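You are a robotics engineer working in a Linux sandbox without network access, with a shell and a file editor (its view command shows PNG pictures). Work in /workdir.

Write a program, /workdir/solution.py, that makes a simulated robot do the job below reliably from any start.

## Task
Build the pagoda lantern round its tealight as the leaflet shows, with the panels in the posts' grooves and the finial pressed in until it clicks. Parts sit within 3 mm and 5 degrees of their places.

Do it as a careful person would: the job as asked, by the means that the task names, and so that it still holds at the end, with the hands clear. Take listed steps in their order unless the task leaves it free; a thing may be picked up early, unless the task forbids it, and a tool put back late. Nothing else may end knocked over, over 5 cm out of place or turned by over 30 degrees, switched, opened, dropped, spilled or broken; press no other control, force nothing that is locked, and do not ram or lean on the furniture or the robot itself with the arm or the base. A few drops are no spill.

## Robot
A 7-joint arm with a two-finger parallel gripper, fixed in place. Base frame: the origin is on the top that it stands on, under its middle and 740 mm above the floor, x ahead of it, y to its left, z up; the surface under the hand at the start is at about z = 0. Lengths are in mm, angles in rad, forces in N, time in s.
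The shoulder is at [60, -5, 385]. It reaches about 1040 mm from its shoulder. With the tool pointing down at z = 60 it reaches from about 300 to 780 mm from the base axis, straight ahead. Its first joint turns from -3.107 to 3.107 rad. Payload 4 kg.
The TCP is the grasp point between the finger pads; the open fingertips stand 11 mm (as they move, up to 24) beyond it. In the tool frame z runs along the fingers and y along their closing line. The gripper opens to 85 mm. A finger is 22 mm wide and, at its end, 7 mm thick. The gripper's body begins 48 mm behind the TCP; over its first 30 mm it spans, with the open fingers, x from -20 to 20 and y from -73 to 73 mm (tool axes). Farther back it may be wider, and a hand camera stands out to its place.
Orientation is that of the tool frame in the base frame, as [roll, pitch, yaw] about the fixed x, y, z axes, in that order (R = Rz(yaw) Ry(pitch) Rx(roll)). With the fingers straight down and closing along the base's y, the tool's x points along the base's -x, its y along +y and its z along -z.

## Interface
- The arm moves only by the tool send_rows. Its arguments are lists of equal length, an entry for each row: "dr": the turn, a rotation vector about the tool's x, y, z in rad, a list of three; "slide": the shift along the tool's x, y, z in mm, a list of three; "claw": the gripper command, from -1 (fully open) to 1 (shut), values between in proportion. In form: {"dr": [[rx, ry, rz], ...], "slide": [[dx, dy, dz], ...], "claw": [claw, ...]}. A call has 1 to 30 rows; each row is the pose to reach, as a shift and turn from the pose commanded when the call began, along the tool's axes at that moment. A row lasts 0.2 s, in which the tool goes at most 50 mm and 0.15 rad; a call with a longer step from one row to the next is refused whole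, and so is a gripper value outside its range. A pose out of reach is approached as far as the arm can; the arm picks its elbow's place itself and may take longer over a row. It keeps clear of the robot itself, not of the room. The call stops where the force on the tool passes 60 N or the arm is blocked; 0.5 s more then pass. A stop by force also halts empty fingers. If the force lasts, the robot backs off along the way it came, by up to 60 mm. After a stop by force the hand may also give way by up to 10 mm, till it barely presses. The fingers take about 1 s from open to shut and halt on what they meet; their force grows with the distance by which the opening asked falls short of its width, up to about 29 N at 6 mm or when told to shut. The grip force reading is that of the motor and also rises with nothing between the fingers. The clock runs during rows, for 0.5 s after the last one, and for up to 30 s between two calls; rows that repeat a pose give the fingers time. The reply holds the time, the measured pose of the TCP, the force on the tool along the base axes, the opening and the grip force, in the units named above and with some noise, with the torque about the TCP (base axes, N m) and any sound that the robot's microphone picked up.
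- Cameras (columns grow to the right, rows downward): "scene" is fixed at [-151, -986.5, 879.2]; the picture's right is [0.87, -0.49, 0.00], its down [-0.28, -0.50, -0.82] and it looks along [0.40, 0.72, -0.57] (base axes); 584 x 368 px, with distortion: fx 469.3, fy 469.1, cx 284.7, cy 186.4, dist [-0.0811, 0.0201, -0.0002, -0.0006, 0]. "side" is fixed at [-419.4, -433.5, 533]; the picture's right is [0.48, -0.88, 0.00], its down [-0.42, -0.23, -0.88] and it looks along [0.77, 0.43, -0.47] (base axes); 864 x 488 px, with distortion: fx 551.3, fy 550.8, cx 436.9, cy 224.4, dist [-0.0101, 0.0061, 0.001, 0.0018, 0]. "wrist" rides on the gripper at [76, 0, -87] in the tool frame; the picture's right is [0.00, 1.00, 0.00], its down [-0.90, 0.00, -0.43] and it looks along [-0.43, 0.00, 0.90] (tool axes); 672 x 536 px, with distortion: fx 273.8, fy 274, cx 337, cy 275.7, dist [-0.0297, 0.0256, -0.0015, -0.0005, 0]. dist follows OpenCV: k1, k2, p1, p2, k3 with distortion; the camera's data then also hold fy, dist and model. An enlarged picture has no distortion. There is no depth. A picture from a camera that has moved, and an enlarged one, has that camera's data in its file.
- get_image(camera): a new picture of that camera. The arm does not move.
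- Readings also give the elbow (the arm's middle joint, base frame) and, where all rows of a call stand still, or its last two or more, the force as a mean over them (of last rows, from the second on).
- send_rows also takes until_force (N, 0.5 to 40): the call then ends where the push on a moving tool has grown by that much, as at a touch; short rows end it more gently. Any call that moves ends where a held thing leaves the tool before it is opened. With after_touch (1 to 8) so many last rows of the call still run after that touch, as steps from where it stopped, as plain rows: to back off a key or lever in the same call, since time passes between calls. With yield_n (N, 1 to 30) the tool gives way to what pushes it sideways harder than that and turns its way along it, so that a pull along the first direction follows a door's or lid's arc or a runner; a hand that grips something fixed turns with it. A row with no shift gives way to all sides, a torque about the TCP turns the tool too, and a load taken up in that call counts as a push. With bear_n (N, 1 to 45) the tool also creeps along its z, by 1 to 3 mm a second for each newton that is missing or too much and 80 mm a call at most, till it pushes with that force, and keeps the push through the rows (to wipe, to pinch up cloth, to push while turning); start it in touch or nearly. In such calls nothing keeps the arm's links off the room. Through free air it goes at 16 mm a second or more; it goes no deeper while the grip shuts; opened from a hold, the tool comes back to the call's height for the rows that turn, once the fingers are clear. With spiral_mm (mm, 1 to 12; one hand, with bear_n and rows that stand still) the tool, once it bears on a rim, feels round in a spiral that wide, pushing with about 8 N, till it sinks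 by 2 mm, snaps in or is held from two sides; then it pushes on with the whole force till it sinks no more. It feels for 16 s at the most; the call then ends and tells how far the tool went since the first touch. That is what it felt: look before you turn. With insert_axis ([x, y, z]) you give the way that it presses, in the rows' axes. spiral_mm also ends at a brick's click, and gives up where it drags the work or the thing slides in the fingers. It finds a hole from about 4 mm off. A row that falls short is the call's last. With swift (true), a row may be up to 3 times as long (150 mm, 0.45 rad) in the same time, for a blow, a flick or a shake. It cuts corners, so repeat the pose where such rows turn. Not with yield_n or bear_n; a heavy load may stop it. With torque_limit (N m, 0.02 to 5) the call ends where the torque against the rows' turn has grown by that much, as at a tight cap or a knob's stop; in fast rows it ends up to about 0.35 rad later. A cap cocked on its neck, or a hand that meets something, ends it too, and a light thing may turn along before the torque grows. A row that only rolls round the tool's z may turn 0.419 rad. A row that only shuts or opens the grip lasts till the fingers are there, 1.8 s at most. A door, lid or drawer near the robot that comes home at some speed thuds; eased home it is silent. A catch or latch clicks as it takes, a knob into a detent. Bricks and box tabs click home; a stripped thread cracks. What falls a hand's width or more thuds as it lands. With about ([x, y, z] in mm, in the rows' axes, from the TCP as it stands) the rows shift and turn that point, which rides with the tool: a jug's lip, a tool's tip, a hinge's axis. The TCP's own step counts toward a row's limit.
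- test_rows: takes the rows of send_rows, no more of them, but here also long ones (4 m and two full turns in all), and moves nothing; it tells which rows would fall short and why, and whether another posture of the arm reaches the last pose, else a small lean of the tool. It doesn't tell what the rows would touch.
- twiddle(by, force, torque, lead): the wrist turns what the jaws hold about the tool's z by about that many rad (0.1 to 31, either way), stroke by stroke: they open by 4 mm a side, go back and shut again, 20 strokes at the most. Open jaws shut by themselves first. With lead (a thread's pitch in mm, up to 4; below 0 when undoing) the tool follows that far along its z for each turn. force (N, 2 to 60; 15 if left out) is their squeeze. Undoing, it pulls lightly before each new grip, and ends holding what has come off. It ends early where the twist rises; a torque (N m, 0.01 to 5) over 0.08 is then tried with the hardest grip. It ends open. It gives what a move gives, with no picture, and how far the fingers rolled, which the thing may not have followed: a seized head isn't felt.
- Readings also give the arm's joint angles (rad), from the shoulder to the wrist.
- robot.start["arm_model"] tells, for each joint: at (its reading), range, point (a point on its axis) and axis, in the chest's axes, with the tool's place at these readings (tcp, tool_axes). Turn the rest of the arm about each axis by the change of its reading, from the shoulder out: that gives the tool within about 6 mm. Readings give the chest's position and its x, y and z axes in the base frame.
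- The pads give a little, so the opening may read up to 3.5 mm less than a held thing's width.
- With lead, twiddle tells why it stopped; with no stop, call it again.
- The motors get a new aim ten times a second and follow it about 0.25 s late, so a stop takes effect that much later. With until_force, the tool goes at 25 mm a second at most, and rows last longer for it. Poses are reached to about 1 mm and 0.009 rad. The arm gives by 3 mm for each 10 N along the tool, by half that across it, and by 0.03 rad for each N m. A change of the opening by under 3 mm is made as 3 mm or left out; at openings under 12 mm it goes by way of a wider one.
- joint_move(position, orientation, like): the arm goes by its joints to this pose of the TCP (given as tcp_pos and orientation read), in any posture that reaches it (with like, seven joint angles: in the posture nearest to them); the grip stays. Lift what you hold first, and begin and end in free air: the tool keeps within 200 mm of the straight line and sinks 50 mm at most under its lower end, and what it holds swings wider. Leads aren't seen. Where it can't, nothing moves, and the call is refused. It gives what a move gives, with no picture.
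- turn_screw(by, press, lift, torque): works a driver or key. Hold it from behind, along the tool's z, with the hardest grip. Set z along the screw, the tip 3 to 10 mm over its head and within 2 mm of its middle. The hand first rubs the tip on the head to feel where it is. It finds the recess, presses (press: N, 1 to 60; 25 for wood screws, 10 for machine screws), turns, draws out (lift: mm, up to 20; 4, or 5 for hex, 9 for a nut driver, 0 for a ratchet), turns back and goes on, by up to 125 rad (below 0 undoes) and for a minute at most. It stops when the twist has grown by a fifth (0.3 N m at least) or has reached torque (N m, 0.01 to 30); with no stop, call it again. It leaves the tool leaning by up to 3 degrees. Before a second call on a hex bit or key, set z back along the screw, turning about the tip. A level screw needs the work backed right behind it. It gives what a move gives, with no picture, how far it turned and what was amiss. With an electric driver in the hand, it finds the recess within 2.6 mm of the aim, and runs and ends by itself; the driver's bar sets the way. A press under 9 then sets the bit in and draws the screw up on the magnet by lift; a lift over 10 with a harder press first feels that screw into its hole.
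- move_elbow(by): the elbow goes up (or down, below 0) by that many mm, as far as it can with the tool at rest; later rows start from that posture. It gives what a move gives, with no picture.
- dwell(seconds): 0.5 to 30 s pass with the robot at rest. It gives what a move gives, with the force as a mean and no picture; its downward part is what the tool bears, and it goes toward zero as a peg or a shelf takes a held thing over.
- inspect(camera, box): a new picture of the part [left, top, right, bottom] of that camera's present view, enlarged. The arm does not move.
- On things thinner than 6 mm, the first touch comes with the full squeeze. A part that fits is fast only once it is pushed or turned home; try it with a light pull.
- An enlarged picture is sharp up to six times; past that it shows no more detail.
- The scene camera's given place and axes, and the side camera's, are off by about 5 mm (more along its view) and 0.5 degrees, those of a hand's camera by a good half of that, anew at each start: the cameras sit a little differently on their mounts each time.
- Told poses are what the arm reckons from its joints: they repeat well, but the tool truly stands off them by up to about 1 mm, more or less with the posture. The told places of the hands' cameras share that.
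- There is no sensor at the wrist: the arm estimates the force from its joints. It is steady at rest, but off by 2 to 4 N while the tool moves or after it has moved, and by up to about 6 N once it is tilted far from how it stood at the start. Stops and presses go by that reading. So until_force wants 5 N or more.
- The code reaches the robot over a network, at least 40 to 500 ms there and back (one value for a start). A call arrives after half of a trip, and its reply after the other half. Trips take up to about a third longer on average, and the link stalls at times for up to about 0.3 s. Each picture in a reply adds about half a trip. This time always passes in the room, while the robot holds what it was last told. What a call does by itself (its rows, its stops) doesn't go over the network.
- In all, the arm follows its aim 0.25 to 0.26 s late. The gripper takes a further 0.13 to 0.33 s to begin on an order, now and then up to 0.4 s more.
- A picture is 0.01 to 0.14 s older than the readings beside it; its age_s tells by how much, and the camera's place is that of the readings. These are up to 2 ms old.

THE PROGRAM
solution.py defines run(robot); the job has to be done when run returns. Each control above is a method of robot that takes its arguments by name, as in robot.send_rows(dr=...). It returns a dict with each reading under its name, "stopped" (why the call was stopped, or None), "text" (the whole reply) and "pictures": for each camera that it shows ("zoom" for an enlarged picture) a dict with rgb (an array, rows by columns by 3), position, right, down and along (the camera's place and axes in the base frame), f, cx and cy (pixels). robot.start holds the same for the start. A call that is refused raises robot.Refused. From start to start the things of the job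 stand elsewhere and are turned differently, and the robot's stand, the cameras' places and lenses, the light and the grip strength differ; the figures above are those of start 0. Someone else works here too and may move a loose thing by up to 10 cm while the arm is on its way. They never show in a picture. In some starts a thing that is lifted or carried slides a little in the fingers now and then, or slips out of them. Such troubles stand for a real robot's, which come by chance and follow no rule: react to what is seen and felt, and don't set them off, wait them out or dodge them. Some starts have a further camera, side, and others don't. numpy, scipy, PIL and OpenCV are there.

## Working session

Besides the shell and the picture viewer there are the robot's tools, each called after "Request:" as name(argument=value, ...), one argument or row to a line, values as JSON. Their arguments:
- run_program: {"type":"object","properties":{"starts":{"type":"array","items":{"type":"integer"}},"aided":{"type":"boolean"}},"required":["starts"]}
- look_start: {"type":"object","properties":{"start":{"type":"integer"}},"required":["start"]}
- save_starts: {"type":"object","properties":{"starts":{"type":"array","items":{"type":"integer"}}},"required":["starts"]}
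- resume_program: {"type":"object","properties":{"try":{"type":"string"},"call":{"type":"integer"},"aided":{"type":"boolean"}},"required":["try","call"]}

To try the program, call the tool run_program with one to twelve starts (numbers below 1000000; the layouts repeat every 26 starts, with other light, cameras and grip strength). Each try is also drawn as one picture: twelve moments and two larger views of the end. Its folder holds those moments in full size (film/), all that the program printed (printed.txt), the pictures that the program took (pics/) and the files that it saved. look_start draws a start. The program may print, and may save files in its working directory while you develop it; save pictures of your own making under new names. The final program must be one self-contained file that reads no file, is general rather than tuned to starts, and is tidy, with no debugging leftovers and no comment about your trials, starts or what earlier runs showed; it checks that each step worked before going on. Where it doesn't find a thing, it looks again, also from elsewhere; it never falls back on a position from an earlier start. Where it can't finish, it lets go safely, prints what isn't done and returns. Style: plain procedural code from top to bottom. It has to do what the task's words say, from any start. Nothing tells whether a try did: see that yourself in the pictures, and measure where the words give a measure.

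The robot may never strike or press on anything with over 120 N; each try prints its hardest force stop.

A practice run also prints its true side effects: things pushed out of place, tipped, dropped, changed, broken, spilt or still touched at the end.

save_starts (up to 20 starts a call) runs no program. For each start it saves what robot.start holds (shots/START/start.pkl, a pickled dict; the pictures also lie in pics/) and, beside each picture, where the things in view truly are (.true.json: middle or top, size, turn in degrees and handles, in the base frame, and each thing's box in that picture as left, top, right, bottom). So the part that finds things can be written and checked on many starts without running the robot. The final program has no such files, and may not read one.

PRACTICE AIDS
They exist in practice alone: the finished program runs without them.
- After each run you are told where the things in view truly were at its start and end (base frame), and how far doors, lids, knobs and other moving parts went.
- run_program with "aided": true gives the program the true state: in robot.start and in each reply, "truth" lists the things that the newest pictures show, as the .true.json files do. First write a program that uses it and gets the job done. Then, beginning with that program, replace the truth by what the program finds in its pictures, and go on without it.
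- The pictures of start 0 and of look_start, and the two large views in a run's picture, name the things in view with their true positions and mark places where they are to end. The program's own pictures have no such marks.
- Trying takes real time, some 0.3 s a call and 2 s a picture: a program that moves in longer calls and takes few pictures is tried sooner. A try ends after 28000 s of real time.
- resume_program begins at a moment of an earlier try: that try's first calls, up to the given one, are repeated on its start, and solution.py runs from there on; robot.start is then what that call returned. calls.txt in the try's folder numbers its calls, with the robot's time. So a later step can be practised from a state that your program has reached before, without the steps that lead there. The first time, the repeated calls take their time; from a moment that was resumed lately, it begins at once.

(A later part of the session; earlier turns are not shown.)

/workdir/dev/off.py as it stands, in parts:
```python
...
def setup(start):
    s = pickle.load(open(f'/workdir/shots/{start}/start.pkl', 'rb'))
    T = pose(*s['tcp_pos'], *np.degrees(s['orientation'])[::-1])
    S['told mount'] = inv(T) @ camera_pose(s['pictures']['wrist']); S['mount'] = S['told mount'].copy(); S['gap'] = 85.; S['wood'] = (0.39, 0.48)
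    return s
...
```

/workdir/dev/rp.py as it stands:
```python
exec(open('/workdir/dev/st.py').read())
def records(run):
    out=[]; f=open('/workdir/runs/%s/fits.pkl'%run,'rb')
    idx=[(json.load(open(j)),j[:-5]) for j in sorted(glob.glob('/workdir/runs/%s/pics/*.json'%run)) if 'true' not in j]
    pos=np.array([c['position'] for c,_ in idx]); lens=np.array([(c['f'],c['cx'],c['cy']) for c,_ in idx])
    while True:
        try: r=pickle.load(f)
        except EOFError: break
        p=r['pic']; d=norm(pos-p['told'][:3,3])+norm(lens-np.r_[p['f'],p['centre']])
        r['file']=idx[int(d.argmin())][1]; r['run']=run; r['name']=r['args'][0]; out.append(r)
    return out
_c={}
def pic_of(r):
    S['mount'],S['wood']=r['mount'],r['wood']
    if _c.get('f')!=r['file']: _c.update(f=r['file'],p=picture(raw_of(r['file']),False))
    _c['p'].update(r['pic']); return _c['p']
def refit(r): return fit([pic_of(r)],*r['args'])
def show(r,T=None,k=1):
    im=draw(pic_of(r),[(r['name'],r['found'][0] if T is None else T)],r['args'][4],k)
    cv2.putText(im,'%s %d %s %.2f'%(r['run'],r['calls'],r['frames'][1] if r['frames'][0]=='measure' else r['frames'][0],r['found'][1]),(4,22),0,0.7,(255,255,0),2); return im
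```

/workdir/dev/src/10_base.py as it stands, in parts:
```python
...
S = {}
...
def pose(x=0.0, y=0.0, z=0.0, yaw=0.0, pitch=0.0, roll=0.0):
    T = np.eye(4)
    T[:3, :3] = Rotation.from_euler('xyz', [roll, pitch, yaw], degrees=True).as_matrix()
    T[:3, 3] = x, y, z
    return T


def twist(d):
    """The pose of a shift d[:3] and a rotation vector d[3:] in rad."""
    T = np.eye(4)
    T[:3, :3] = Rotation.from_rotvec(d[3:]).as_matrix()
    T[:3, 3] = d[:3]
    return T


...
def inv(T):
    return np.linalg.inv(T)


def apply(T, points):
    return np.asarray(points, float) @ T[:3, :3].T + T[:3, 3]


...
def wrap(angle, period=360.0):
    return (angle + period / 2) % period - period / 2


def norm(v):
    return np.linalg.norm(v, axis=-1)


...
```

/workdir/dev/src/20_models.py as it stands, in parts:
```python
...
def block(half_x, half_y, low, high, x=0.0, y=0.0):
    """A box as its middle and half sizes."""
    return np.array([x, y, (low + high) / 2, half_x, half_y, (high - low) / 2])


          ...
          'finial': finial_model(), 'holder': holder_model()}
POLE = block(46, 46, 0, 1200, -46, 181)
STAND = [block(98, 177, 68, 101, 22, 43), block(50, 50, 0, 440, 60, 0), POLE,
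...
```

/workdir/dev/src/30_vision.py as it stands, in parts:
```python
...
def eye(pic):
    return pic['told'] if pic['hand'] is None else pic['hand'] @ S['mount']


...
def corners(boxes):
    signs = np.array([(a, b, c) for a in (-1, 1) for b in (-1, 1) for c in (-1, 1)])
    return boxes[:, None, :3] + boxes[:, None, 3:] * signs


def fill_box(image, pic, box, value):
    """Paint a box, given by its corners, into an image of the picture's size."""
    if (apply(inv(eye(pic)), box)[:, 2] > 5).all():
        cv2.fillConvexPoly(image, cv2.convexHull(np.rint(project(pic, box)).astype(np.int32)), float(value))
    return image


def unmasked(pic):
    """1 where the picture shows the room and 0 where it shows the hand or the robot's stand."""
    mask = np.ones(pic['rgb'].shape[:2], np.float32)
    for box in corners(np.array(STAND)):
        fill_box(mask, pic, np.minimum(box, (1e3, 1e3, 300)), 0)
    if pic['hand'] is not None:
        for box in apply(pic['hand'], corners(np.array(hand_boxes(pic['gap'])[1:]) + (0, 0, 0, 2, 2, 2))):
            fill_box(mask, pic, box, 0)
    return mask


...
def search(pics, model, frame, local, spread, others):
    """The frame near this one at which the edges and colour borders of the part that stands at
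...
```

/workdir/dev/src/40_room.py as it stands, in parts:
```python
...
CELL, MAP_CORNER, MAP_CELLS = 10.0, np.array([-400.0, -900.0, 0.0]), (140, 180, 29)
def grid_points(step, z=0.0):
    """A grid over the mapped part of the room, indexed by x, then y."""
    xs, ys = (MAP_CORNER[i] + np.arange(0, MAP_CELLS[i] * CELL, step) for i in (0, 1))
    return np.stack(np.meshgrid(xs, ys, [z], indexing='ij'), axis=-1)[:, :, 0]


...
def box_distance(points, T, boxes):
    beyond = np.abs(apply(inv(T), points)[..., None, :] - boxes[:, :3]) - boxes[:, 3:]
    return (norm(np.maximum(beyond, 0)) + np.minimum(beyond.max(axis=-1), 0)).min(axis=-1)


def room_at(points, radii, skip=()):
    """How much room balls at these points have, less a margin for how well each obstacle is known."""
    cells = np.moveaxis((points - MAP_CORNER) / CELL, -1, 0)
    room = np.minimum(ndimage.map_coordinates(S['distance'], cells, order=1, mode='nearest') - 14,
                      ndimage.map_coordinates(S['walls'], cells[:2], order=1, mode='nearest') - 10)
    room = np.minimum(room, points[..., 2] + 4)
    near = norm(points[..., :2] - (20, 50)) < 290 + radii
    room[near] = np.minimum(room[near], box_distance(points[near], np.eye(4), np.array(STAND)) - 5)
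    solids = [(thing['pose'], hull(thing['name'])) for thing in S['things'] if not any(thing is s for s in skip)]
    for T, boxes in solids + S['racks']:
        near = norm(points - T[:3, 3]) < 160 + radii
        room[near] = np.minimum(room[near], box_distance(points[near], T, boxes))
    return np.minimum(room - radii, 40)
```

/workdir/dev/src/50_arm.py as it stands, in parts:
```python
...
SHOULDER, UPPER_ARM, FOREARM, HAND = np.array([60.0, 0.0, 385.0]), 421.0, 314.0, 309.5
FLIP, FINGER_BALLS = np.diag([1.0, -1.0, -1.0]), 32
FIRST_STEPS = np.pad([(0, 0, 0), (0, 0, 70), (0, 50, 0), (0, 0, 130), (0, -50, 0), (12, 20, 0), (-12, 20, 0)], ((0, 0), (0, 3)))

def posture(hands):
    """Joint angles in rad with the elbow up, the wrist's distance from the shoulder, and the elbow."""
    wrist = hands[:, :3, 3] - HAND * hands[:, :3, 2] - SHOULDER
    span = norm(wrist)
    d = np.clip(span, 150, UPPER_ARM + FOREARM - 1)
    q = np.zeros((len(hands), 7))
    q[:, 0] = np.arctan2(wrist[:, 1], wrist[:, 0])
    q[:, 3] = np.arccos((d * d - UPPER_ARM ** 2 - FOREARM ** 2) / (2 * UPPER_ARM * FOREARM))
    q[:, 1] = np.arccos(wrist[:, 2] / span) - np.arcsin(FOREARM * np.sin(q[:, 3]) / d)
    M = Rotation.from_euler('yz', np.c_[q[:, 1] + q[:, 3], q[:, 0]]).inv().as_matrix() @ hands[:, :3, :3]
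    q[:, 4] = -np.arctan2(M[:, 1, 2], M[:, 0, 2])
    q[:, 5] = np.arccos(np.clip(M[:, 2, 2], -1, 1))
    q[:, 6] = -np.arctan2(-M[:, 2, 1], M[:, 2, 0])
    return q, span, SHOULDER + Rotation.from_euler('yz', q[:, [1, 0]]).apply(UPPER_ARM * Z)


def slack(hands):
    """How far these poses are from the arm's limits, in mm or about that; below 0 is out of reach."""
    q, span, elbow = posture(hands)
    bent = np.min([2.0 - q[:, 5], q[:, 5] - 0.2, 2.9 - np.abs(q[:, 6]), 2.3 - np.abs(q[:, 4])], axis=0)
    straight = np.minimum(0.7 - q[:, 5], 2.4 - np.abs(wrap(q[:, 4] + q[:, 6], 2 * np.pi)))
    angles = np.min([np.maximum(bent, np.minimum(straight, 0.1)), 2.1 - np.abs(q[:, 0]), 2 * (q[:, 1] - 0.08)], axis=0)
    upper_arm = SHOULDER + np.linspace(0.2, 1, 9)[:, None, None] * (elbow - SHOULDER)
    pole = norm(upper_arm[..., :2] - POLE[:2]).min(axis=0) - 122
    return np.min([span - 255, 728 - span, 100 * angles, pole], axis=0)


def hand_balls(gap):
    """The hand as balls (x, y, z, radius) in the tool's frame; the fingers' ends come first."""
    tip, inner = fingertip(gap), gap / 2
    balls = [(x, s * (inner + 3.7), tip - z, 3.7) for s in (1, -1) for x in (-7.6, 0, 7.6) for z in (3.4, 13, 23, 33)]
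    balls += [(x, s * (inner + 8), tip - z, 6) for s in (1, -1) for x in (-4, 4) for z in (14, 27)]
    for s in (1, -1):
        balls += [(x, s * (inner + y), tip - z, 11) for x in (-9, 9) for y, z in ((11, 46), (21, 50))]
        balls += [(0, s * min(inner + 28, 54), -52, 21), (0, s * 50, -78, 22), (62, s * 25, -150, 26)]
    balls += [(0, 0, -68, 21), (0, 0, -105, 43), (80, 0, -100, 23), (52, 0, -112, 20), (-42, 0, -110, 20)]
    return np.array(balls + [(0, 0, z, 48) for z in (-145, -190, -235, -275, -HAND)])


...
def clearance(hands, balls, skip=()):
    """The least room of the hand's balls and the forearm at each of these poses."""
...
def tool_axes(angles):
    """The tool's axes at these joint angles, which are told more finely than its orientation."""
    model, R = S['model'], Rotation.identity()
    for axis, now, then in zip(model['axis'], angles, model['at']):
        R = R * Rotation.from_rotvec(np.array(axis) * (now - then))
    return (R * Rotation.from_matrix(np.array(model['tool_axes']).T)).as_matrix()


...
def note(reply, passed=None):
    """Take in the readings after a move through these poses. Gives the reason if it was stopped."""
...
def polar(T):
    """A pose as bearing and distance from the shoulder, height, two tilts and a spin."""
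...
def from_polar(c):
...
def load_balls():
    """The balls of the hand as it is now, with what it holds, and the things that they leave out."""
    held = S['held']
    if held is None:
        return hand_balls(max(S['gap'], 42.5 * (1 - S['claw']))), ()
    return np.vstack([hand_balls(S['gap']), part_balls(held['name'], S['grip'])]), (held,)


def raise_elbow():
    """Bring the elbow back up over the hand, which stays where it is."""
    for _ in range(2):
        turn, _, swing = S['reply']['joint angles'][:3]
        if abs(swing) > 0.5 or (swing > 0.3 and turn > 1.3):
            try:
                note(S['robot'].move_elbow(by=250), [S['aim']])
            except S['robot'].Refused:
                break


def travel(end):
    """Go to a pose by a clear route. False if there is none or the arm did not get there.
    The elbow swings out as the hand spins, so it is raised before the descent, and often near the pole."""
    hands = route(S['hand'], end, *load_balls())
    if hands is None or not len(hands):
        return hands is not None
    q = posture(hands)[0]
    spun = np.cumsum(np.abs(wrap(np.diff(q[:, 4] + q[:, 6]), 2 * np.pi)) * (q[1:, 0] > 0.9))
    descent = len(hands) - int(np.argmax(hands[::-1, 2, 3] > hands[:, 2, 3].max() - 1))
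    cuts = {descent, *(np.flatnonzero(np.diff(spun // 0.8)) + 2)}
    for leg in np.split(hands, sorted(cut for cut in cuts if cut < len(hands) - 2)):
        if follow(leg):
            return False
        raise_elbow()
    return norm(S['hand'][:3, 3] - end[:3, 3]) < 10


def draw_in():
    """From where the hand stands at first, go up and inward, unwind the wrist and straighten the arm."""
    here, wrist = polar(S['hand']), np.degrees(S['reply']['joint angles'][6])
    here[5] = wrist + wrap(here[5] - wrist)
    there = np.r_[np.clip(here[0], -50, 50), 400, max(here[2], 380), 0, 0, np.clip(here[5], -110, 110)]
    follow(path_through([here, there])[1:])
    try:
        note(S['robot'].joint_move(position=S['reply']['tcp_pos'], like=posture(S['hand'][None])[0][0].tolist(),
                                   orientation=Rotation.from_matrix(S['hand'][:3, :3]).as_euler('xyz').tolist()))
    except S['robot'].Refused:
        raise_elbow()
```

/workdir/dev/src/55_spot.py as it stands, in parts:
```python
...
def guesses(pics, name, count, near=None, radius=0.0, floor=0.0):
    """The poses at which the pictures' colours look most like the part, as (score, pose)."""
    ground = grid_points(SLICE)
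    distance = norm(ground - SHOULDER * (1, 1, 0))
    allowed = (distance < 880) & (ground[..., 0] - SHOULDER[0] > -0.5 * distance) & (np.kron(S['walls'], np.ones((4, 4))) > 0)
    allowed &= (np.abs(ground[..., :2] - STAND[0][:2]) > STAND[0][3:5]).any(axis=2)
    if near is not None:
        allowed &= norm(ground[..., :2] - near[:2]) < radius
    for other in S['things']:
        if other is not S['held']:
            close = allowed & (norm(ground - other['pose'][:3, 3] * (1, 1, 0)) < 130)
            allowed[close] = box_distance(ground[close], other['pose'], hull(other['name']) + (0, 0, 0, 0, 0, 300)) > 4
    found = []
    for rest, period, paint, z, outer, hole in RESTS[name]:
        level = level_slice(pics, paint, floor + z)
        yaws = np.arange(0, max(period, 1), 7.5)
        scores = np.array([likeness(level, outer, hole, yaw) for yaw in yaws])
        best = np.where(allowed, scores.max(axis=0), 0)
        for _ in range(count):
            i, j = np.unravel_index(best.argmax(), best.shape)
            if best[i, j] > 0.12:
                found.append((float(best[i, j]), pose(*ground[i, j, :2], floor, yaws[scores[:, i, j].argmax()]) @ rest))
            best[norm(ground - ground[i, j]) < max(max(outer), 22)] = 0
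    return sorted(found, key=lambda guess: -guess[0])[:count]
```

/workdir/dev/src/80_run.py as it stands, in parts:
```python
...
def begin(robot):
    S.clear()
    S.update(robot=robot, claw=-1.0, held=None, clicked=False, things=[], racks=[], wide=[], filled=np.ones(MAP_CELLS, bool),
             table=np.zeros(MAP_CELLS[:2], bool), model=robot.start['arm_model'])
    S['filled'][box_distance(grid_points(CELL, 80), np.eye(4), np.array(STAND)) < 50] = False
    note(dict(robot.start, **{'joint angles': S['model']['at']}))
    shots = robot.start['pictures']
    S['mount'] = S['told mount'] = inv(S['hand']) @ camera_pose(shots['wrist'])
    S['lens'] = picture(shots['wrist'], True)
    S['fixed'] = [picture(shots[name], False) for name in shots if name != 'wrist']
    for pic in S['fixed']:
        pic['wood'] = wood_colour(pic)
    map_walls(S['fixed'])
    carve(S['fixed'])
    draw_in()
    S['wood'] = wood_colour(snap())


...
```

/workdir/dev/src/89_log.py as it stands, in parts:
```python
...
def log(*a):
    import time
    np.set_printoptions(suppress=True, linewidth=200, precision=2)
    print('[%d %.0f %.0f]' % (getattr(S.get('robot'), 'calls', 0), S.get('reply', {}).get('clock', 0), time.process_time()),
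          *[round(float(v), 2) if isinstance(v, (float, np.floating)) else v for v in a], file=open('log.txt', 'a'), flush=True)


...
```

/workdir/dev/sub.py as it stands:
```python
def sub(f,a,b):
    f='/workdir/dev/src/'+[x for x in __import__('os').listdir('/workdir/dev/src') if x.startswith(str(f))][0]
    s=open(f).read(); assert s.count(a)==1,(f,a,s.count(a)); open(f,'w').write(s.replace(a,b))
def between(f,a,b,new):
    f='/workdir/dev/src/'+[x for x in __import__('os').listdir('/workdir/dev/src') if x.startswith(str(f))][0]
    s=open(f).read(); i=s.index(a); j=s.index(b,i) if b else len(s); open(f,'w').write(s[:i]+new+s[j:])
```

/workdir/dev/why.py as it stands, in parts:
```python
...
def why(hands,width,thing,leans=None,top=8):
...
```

View /workdir/out/a.png

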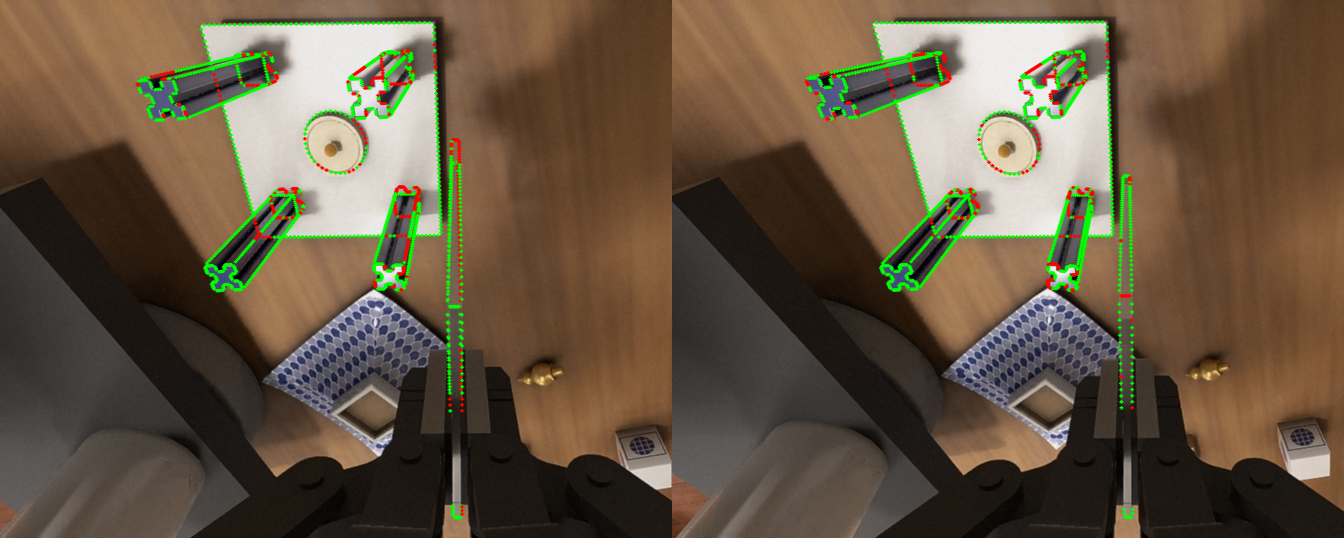

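```bash
cd /workdir; python3 - <<'E'
import re,glob,numpy as np
np.set_printoptions(suppress=True,precision=1)
for f in sorted(glob.glob('runs/02[3-8]_*/log.txt')):
    L=open(f).read().split('\n')
    for i,l in enumerate(L):
        m=re.search(r'\] held (.*?) \[(.*?)\] \[(.*?)\] (.*)',l)
        if m:
            d=np.array(m[2].split(),float); r=np.array(m[3].split(),float)
            if np.abs(d).max()>2.3 or np.abs(r).max()>2.5:
                low=[x for x in L[i:i+14] if 'lowered' in x][:1]
                print(f[5:-8],l.split()[0][1:],m[1],d,r,m[4],'|',re.sub(' +',' ',low[0].split('lowered')[1].split(']')[0]) if low else '')
E
```

```text
023_start4 278 panel [-0.6  0.   2.8] [-0.  -0.1 -0.3] 0.94 |  [-0.42 0.41 1.87
023_start7 206 panel [ 0.8  0.1 -6.4] [-0.1 -1.5  0.1] 0.98 |  [0.37 0.18 0.09
023_start7 277 large roof [ 1.6 -0.  -4.3] [-0.  -4.2 -0. ] 0.9 |  [0.06 0.44 0.08
023_start7 314 small roof [ 0.3  0.  -9.5] [ 0.  -2.5 -0. ] 0.74 |  [ 0.14 -0.12 -0.15
024_start3 229 panel [-0.6  0.1 -6.5] [-0.1 -0.3 -0.1] 0.95 |  [-0.1 -0.29 0.07
027_start11 181 post [ -1.5   0.  -22.4] [-0.  6. -0.] 0.8 |  [-0.91 1.46 9. 
027_start12 228 panel [-0.2  0.  -5.3] [-0.  -0.4  0.2] 0.71 |  [ 0.03 0.21 -0.19
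027_start13 211 panel [ 0.2  0.2 -3.5] [-0.1 -0.1 -0.1] 0.95 |  [-0. -0.16 -0.19
027_start13 230 panel [-1.1  0.2 -4. ] [-0.1 -0.1  0.1] 0.87 |  [ 0.28 -0.55 6.06
027_start13 284 large roof [ 0.3  0.1 -4.4] [-0.1  0.7  0. ] 0.95 |  [ 0.34 -0.45 0.07
027_start13 320 small roof [-0.1  0.1 -3.8] [-0.1  0.1 -0.1] 0.75 |  [-0.1 -0.13 0.03
027_start14 329 panel [0.6 0.2 4.3] [-0.  -1.9 -0.2] 0.85 |  [-0.27 -0.65 5.13
027_start14 465 finial [ -3.8  -0.  -11. ] [-0.3  3.6 -0. ] 0.37 |  [-0.81 -0.03 8.95
027_start14 471 finial [-0.5  0.1 -0. ] [ 0.  -5.9 -0. ] 0.43 |  [-0.07 -0.2 8.88
027_start14 477 finial [-1.1  0.1  0. ] [ 0.8 -5.9 -0. ] 0.41 |  [ 0.8 -0.11 8.7 
028_start19 196 panel [-6.5  0.   6.3] [-0.1  3.5 -0.1] 0.79 |  [ -0.67 -0.16 103.34
028_start19 226 panel [ 0.2 -0.  -1.1] [-0.1 -2.5 -0. ] 0.82 |  [ -1.25 1.42 104.17
028_start19 238 panel [ 0.2 -0.1 -2.2] [-0.1 -3.6 -0. ] 0.9 |  [1.95 0.13 4.16
028_start20 249 panel [0.2 0.1 2.8] [ 0.1  0.3 -0.1] 0.84 |  [-0.18 -0.37 2.27
028_start23 206 panel [-0.3  0.1 -5.6] [ 0.1 -0.   0. ] 0.93 |  [ 0.12 0.02 -0.06
028_start23 277 large roof [-0.7  0.1 -7. ] [ 0.1  0.  -0. ] 0.99 |  [-0.09 0.28 -0.02
028_start3 140 post [ -0.7   0.1 -12.9] [-1.3 -1.4  0.3] 0.85 |  [-0.17 0.23 16.35
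028_start3 213 panel [-0.6  0.1 -4.8] [ 0.2 -0.6  0. ] 0.91 |  [-0.06 -0.27 -0.55
028_start3 230 panel [-0.2  0.1 -4.8] [ 0.  -0.6 -0.2] 0.94 |  [0.3 0.12 5.06
028_start3 303 small roof [-0.1  0.1 -6.3] [-0.  -0.1  0.1] 0.82 |  [0.16 0.5 0.32
028_start6 340 finial [ 4.3  0.1 -2.2] [-0.1 10.6  1.4] 0.51 |  [ 0.36 0.31 -1.71
028_start6 354 finial [-1.4  0.2 -2.8] [ 0.8 -2.7  0. ] 0.66 |  [ 0.36 0.31 -1.71
```

```bash
cd /workdir; cp -r dev/src dev/src_028
python3 - <<'E'
exec(open('/workdir/dev/sub.py').read())
between(20,"POLE = block","KIT =",'''# The robot's stand: its plate and the head of its mast as boxes, its round parts as x, y, radius and height.
PLATE, MAST_HEAD = block(108, 177, 68, 101, 12, 43), block(55, 55, 790, 900, -35, 180)
COLUMNS = np.array([(-53, 180, 30, 900), (-53, 180, 44, 116), (0, 0, 108, 68), (60, 0, 50, 440)])
STAND = np.array([PLATE] + [block(radius, radius, 0, min(top, 300), x, y) for x, y, radius, top in COLUMNS])
''')
sub(30,'''    for box in corners(np.array(STAND)):
        fill_box(mask, pic, np.minimum(box, (1e3, 1e3, 300)), 0)''','''    for box in corners(STAND):
        fill_box(mask, pic, box, 0)''')
sub(40,'''def room_at(''','''def stand_distance(points):
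    beside = norm(points[..., None, :2] - COLUMNS[:, :2]) - COLUMNS[:, 2]
    columns = np.maximum(beside, points[..., None, 2] - COLUMNS[:, 3]).min(axis=-1)
    return np.minimum(columns, box_distance(points, np.eye(4), np.array([PLATE, MAST_HEAD])))


def room_at(''')
sub(40,"box_distance(points[near], np.eye(4), np.array(STAND)) - 5)","stand_distance(points[near]) - 4)")
sub(55,"(np.abs(ground[..., :2] - STAND[0][:2]) > STAND[0][3:5]).any(axis=2)","(np.abs(ground[..., :2] - PLATE[:2]) > PLATE[3:5] - 10).any(axis=2)")
sub(80,"S['filled'][box_distance(grid_points(CELL, 80), np.eye(4), np.array(STAND)) < 50] = False","S['filled'][box_distance(grid_points(CELL, 80), np.eye(4), STAND) < 50] = False")
between(50,"def posture(","def hand_balls(",'''def posture(hands):
    """Joint angles in rad, the wrist's distance from the shoulder, and the elbow. The elbow is up;
    toward the mast the first joint stays at MAST_TURN and the forearm swings on."""
    wrist = hands[:, :3, 3] - HAND * hands[:, :3, 2] - SHOULDER
    span = norm(wrist)
    d = np.clip(span, 150, UPPER_ARM + FOREARM - 1)
    q = np.zeros((len(hands), 7))
    q[:, 0] = np.minimum(np.arctan2(wrist[:, 1], wrist[:, 0]), MAST_TURN)
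    q[:, 3] = np.arccos((d * d - UPPER_ARM ** 2 - FOREARM ** 2) / (2 * UPPER_ARM * FOREARM))
    ahead = wrist[:, 0] * np.cos(q[:, 0]) + wrist[:, 1] * np.sin(q[:, 0])
    along = (UPPER_ARM + FOREARM * np.cos(q[:, 3])) * span / d
    q[:, 1] = np.arctan2(ahead, wrist[:, 2]) - np.arccos(np.clip(along / np.hypot(ahead, wrist[:, 2]), -1, 1))
    upper_arm = Rotation.from_euler('ZY', q[:, :2])
    beyond = upper_arm.inv().apply(wrist)
    q[:, 2] = -np.arctan2(beyond[:, 1], beyond[:, 0])
    M = (upper_arm * Rotation.from_euler('ZY', q[:, 2:4] * (-1, 1))).inv().as_matrix() @ hands[:, :3, :3]
    q[:, 4] = -np.arctan2(M[:, 1, 2], M[:, 0, 2])
    q[:, 5] = np.arccos(np.clip(M[:, 2, 2], -1, 1))
    q[:, 6] = -np.arctan2(-M[:, 2, 1], M[:, 2, 0])
    return q, span, SHOULDER + upper_arm.apply(UPPER_ARM * Z)


def slack(hands):
    """How far these poses are from the arm's limits, in mm or about that; below 0 is out of reach."""
    q, span, _ = posture(hands)
    bent = np.min([2.0 - q[:, 5], q[:, 5] - 0.2, 2.9 - np.abs(q[:, 6]), 2.3 - np.abs(q[:, 4])], axis=0)
    straight = np.minimum(0.7 - q[:, 5], 2.4 - np.abs(wrap(q[:, 4] + q[:, 6], 2 * np.pi)))
    angles = np.min([np.maximum(bent, np.minimum(straight, 0.1)), 2.1 + q[:, 0], 2 * (q[:, 1] - 0.08), 0.45 + q[:, 2]], axis=0)
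    return np.min([span - 255, 728 - span, 100 * angles], axis=0)


''')
sub(50,"FLIP, FINGER_BALLS = np.diag([1.0, -1.0, -1.0]), 32","FLIP, FINGER_BALLS, MAST_TURN = np.diag([1.0, -1.0, -1.0]), 32, 1.35")
between(50,"def raise_elbow(","def travel(",'''def straighten():
    """Take the usual posture by a joint move that ends where the hand is. False if that is refused."""
    try:
        note(S['robot'].joint_move(position=S['reply']['tcp_pos'], like=posture(S['hand'][None])[0][0].tolist(),
                                   orientation=Rotation.from_matrix(S['hand'][:3, :3]).as_euler('xyz').tolist()))
    except S['robot'].Refused:
        return False
    return True


def mind_elbow():
    """Bring the elbow away from the mast, or back up over the hand."""
    if S['reply']['joint angles'][0] > MAST_TURN + 0.15 and clearance(S['hand'][None], *load_balls())[0] > 25:
        straighten()
    for _ in range(2):
        turn, _, swing = S['reply']['joint angles'][:3]
        if not -0.55 < swing < (0.3 if turn > MAST_TURN else 0.5):
            try:
                note(S['robot'].move_elbow(by=250), [S['aim']])
            except S['robot'].Refused:
                break


''')
sub(50,"so it is raised before the descent, and often near the pole.","so it is minded before the descent, and often near the mast.")
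sub(50,"            return False\n        raise_elbow()","            return False\n        mind_elbow()")
between(50,"    try:\n        note(S['robot'].joint_move(position=S['reply']['tcp_pos'], like=posture(S['hand'][None])[0][0].tolist(),\n                                   orientation=Rotation.from_matrix(S['hand'][:3, :3]).as_euler('xyz').tolist()))\n    except S['robot'].Refused:\n        raise_elbow()",None,'''    if not straighten():
        mind_elbow()
''')
E
cat > dev/t14.py <<'E'
exec(open('/workdir/dev/why.py').read())
s=setup(20); S['model']=s['arm_model']
H=from_polar(np.array([(b,r,z,tx,ty,sp) for b in (0,70,90,100) for r,z in ((380,120),(500,250)) for tx,ty,sp in ((0,0,20),(20,-10,-70))],float))
q,span,el=posture(H)
for T,a,s_ in zip(H,q,slack(H)):
    m=S['model']; P=np.eye(4)
    for ax,pt,now,then in zip(m['axis'],m['point'],a,m['at']):
        P=P@pose(*pt)@twist(np.r_[0,0,0,np.array(ax)*(now-then)])@pose(*-np.array(pt))
    print(polar(T).round(),a,'err',apply(P,m['tcp'])+(0,0,385)-T[:3,3],np.abs(tool_axes(a)-T[:3,:3]).max().round(3),s_.round())
E
python3 dev/t14.py; grep -h LOST runs/*/log.txt | sed 's/  */ /g' | cut -c1-170
```

```text
[  0. 380. 120.   0.   0.  20.] [ 0.    0.66 -0.    2.08 -0.    0.4   0.35] err [ 0.06  1.33 -0.52] 0.0 20.0
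[  0. 380. 120.  20. -10. -70.] [-0.31  0.69 -0.    2.21 -1.14  0.43  0.19] err [ 0.62  1.   -0.46] 0.0 23.0
[  0. 500. 250.   0.   0.  20.] [ 0.    0.6  -0.    1.55 -0.    0.99  0.35] err [ 0.26  1.31 -0.39] 0.0 45.0
[  0. 500. 250.  20. -10. -70.] [-0.23  0.56 -0.    1.73 -0.52  0.83 -0.64] err [ 0.6   1.18 -0.3 ] 0.0 45.0
[ 70. 380. 120.   0.   0.  20.] [ 1.22  0.66 -0.    2.08  0.    0.4   0.35] err [-1.23  0.51 -0.52] 0.0 20.0
[ 70. 380. 120.  20. -10. -70.] [ 0.91  0.69  0.    2.21 -1.14  0.43  0.19] err [-0.73  0.93 -0.46] 0.0 23.0
[ 70. 500. 250.   0.   0.  20.] [ 1.22  0.6  -0.    1.55 -0.    0.99  0.35] err [-1.14  0.69 -0.39] 0.0 45.0
[ 70. 500. 250.  20. -10. -70.] [ 0.99  0.56 -0.    1.73 -0.52  0.83 -0.64] err [-0.9   0.97 -0.3 ] 0.0 45.0
[ 90. 380. 120.   0.   0.  20.] [ 1.35  0.68 -0.31  2.08  0.46  0.45 -0.09] err [-1.44 -2.96  1.93] 0.0 14.0
[ 90. 380. 120.  20. -10. -70.] [ 1.26  0.69  0.    2.21 -1.14  0.43  0.19] err [-1.    0.62 -0.46] 0.0 23.0
[ 90. 500. 250.   0.   0.  20.] [ 1.35  0.62 -0.36  1.55  0.24  1.01  0.15] err [-1.37 -3.31  2.22] 0.0 9.0
[ 90. 500. 250.  20. -10. -70.] [ 1.34  0.56  0.    1.73 -0.52  0.83 -0.64] err [-1.18  0.6  -0.3 ] 0.0 45.0
[100. 380. 120.   0.   0.  20.] [ 1.35  0.73 -0.56  2.08  0.76  0.54 -0.38] err [-0.54 -5.44  4.08] 0.0 -11.0
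[100. 380. 120.  20. -10. -70.] [ 1.35  0.69 -0.11  2.21 -1.05  0.36  0.1 ] err [-1.3  -0.61  0.49] 0.0 16.0
[100. 500. 250.   0.   0.  20.] [ 1.35  0.68 -0.66  1.55  0.46  1.06 -0.03] err [-0.14 -6.28  4.59] 0.0 -21.0
[100. 500. 250.  20. -10. -70.] [ 1.35  0.57 -0.24  1.73 -0.35  0.78 -0.79] err [-1.52 -2.13  1.38] 0.0 21.0
[259 644 43] LOST large roof [ 264.1 -0.7 154.8 -179.96 18.87 -1.37] true ([211.0, -2.0, 27.0], -92.0, 0, [0.0, 54.0])
[93 237 27] LOST tealight [ 131.8 -455.7 154.1 -179.73 1.81 -89.85] true ([97.0, -454.0, 19.0], -169.0, 90, [-1.0, 39.0])
[222 506 33] LOST panel [ 185. 435.7 136.3 -179.52 -0.32 90.1 ] true ([186.0, 436.0, 57.0], -90.0, 1, [8.0, 106.0])
[225 510 33] LOST panel [ 265.1 636.2 136.4 -179.56 -0.07 89.77] true ([265.0, 636.0, 57.0], -90.0, 0, [8.0, 106.0])
[149 328 30] LOST post [344.7 389.5 263.3 179.83 0.26 90.47] true ([353.0, 371.0, 75.0], -90.0, 21, [17.0, 133.0])
```

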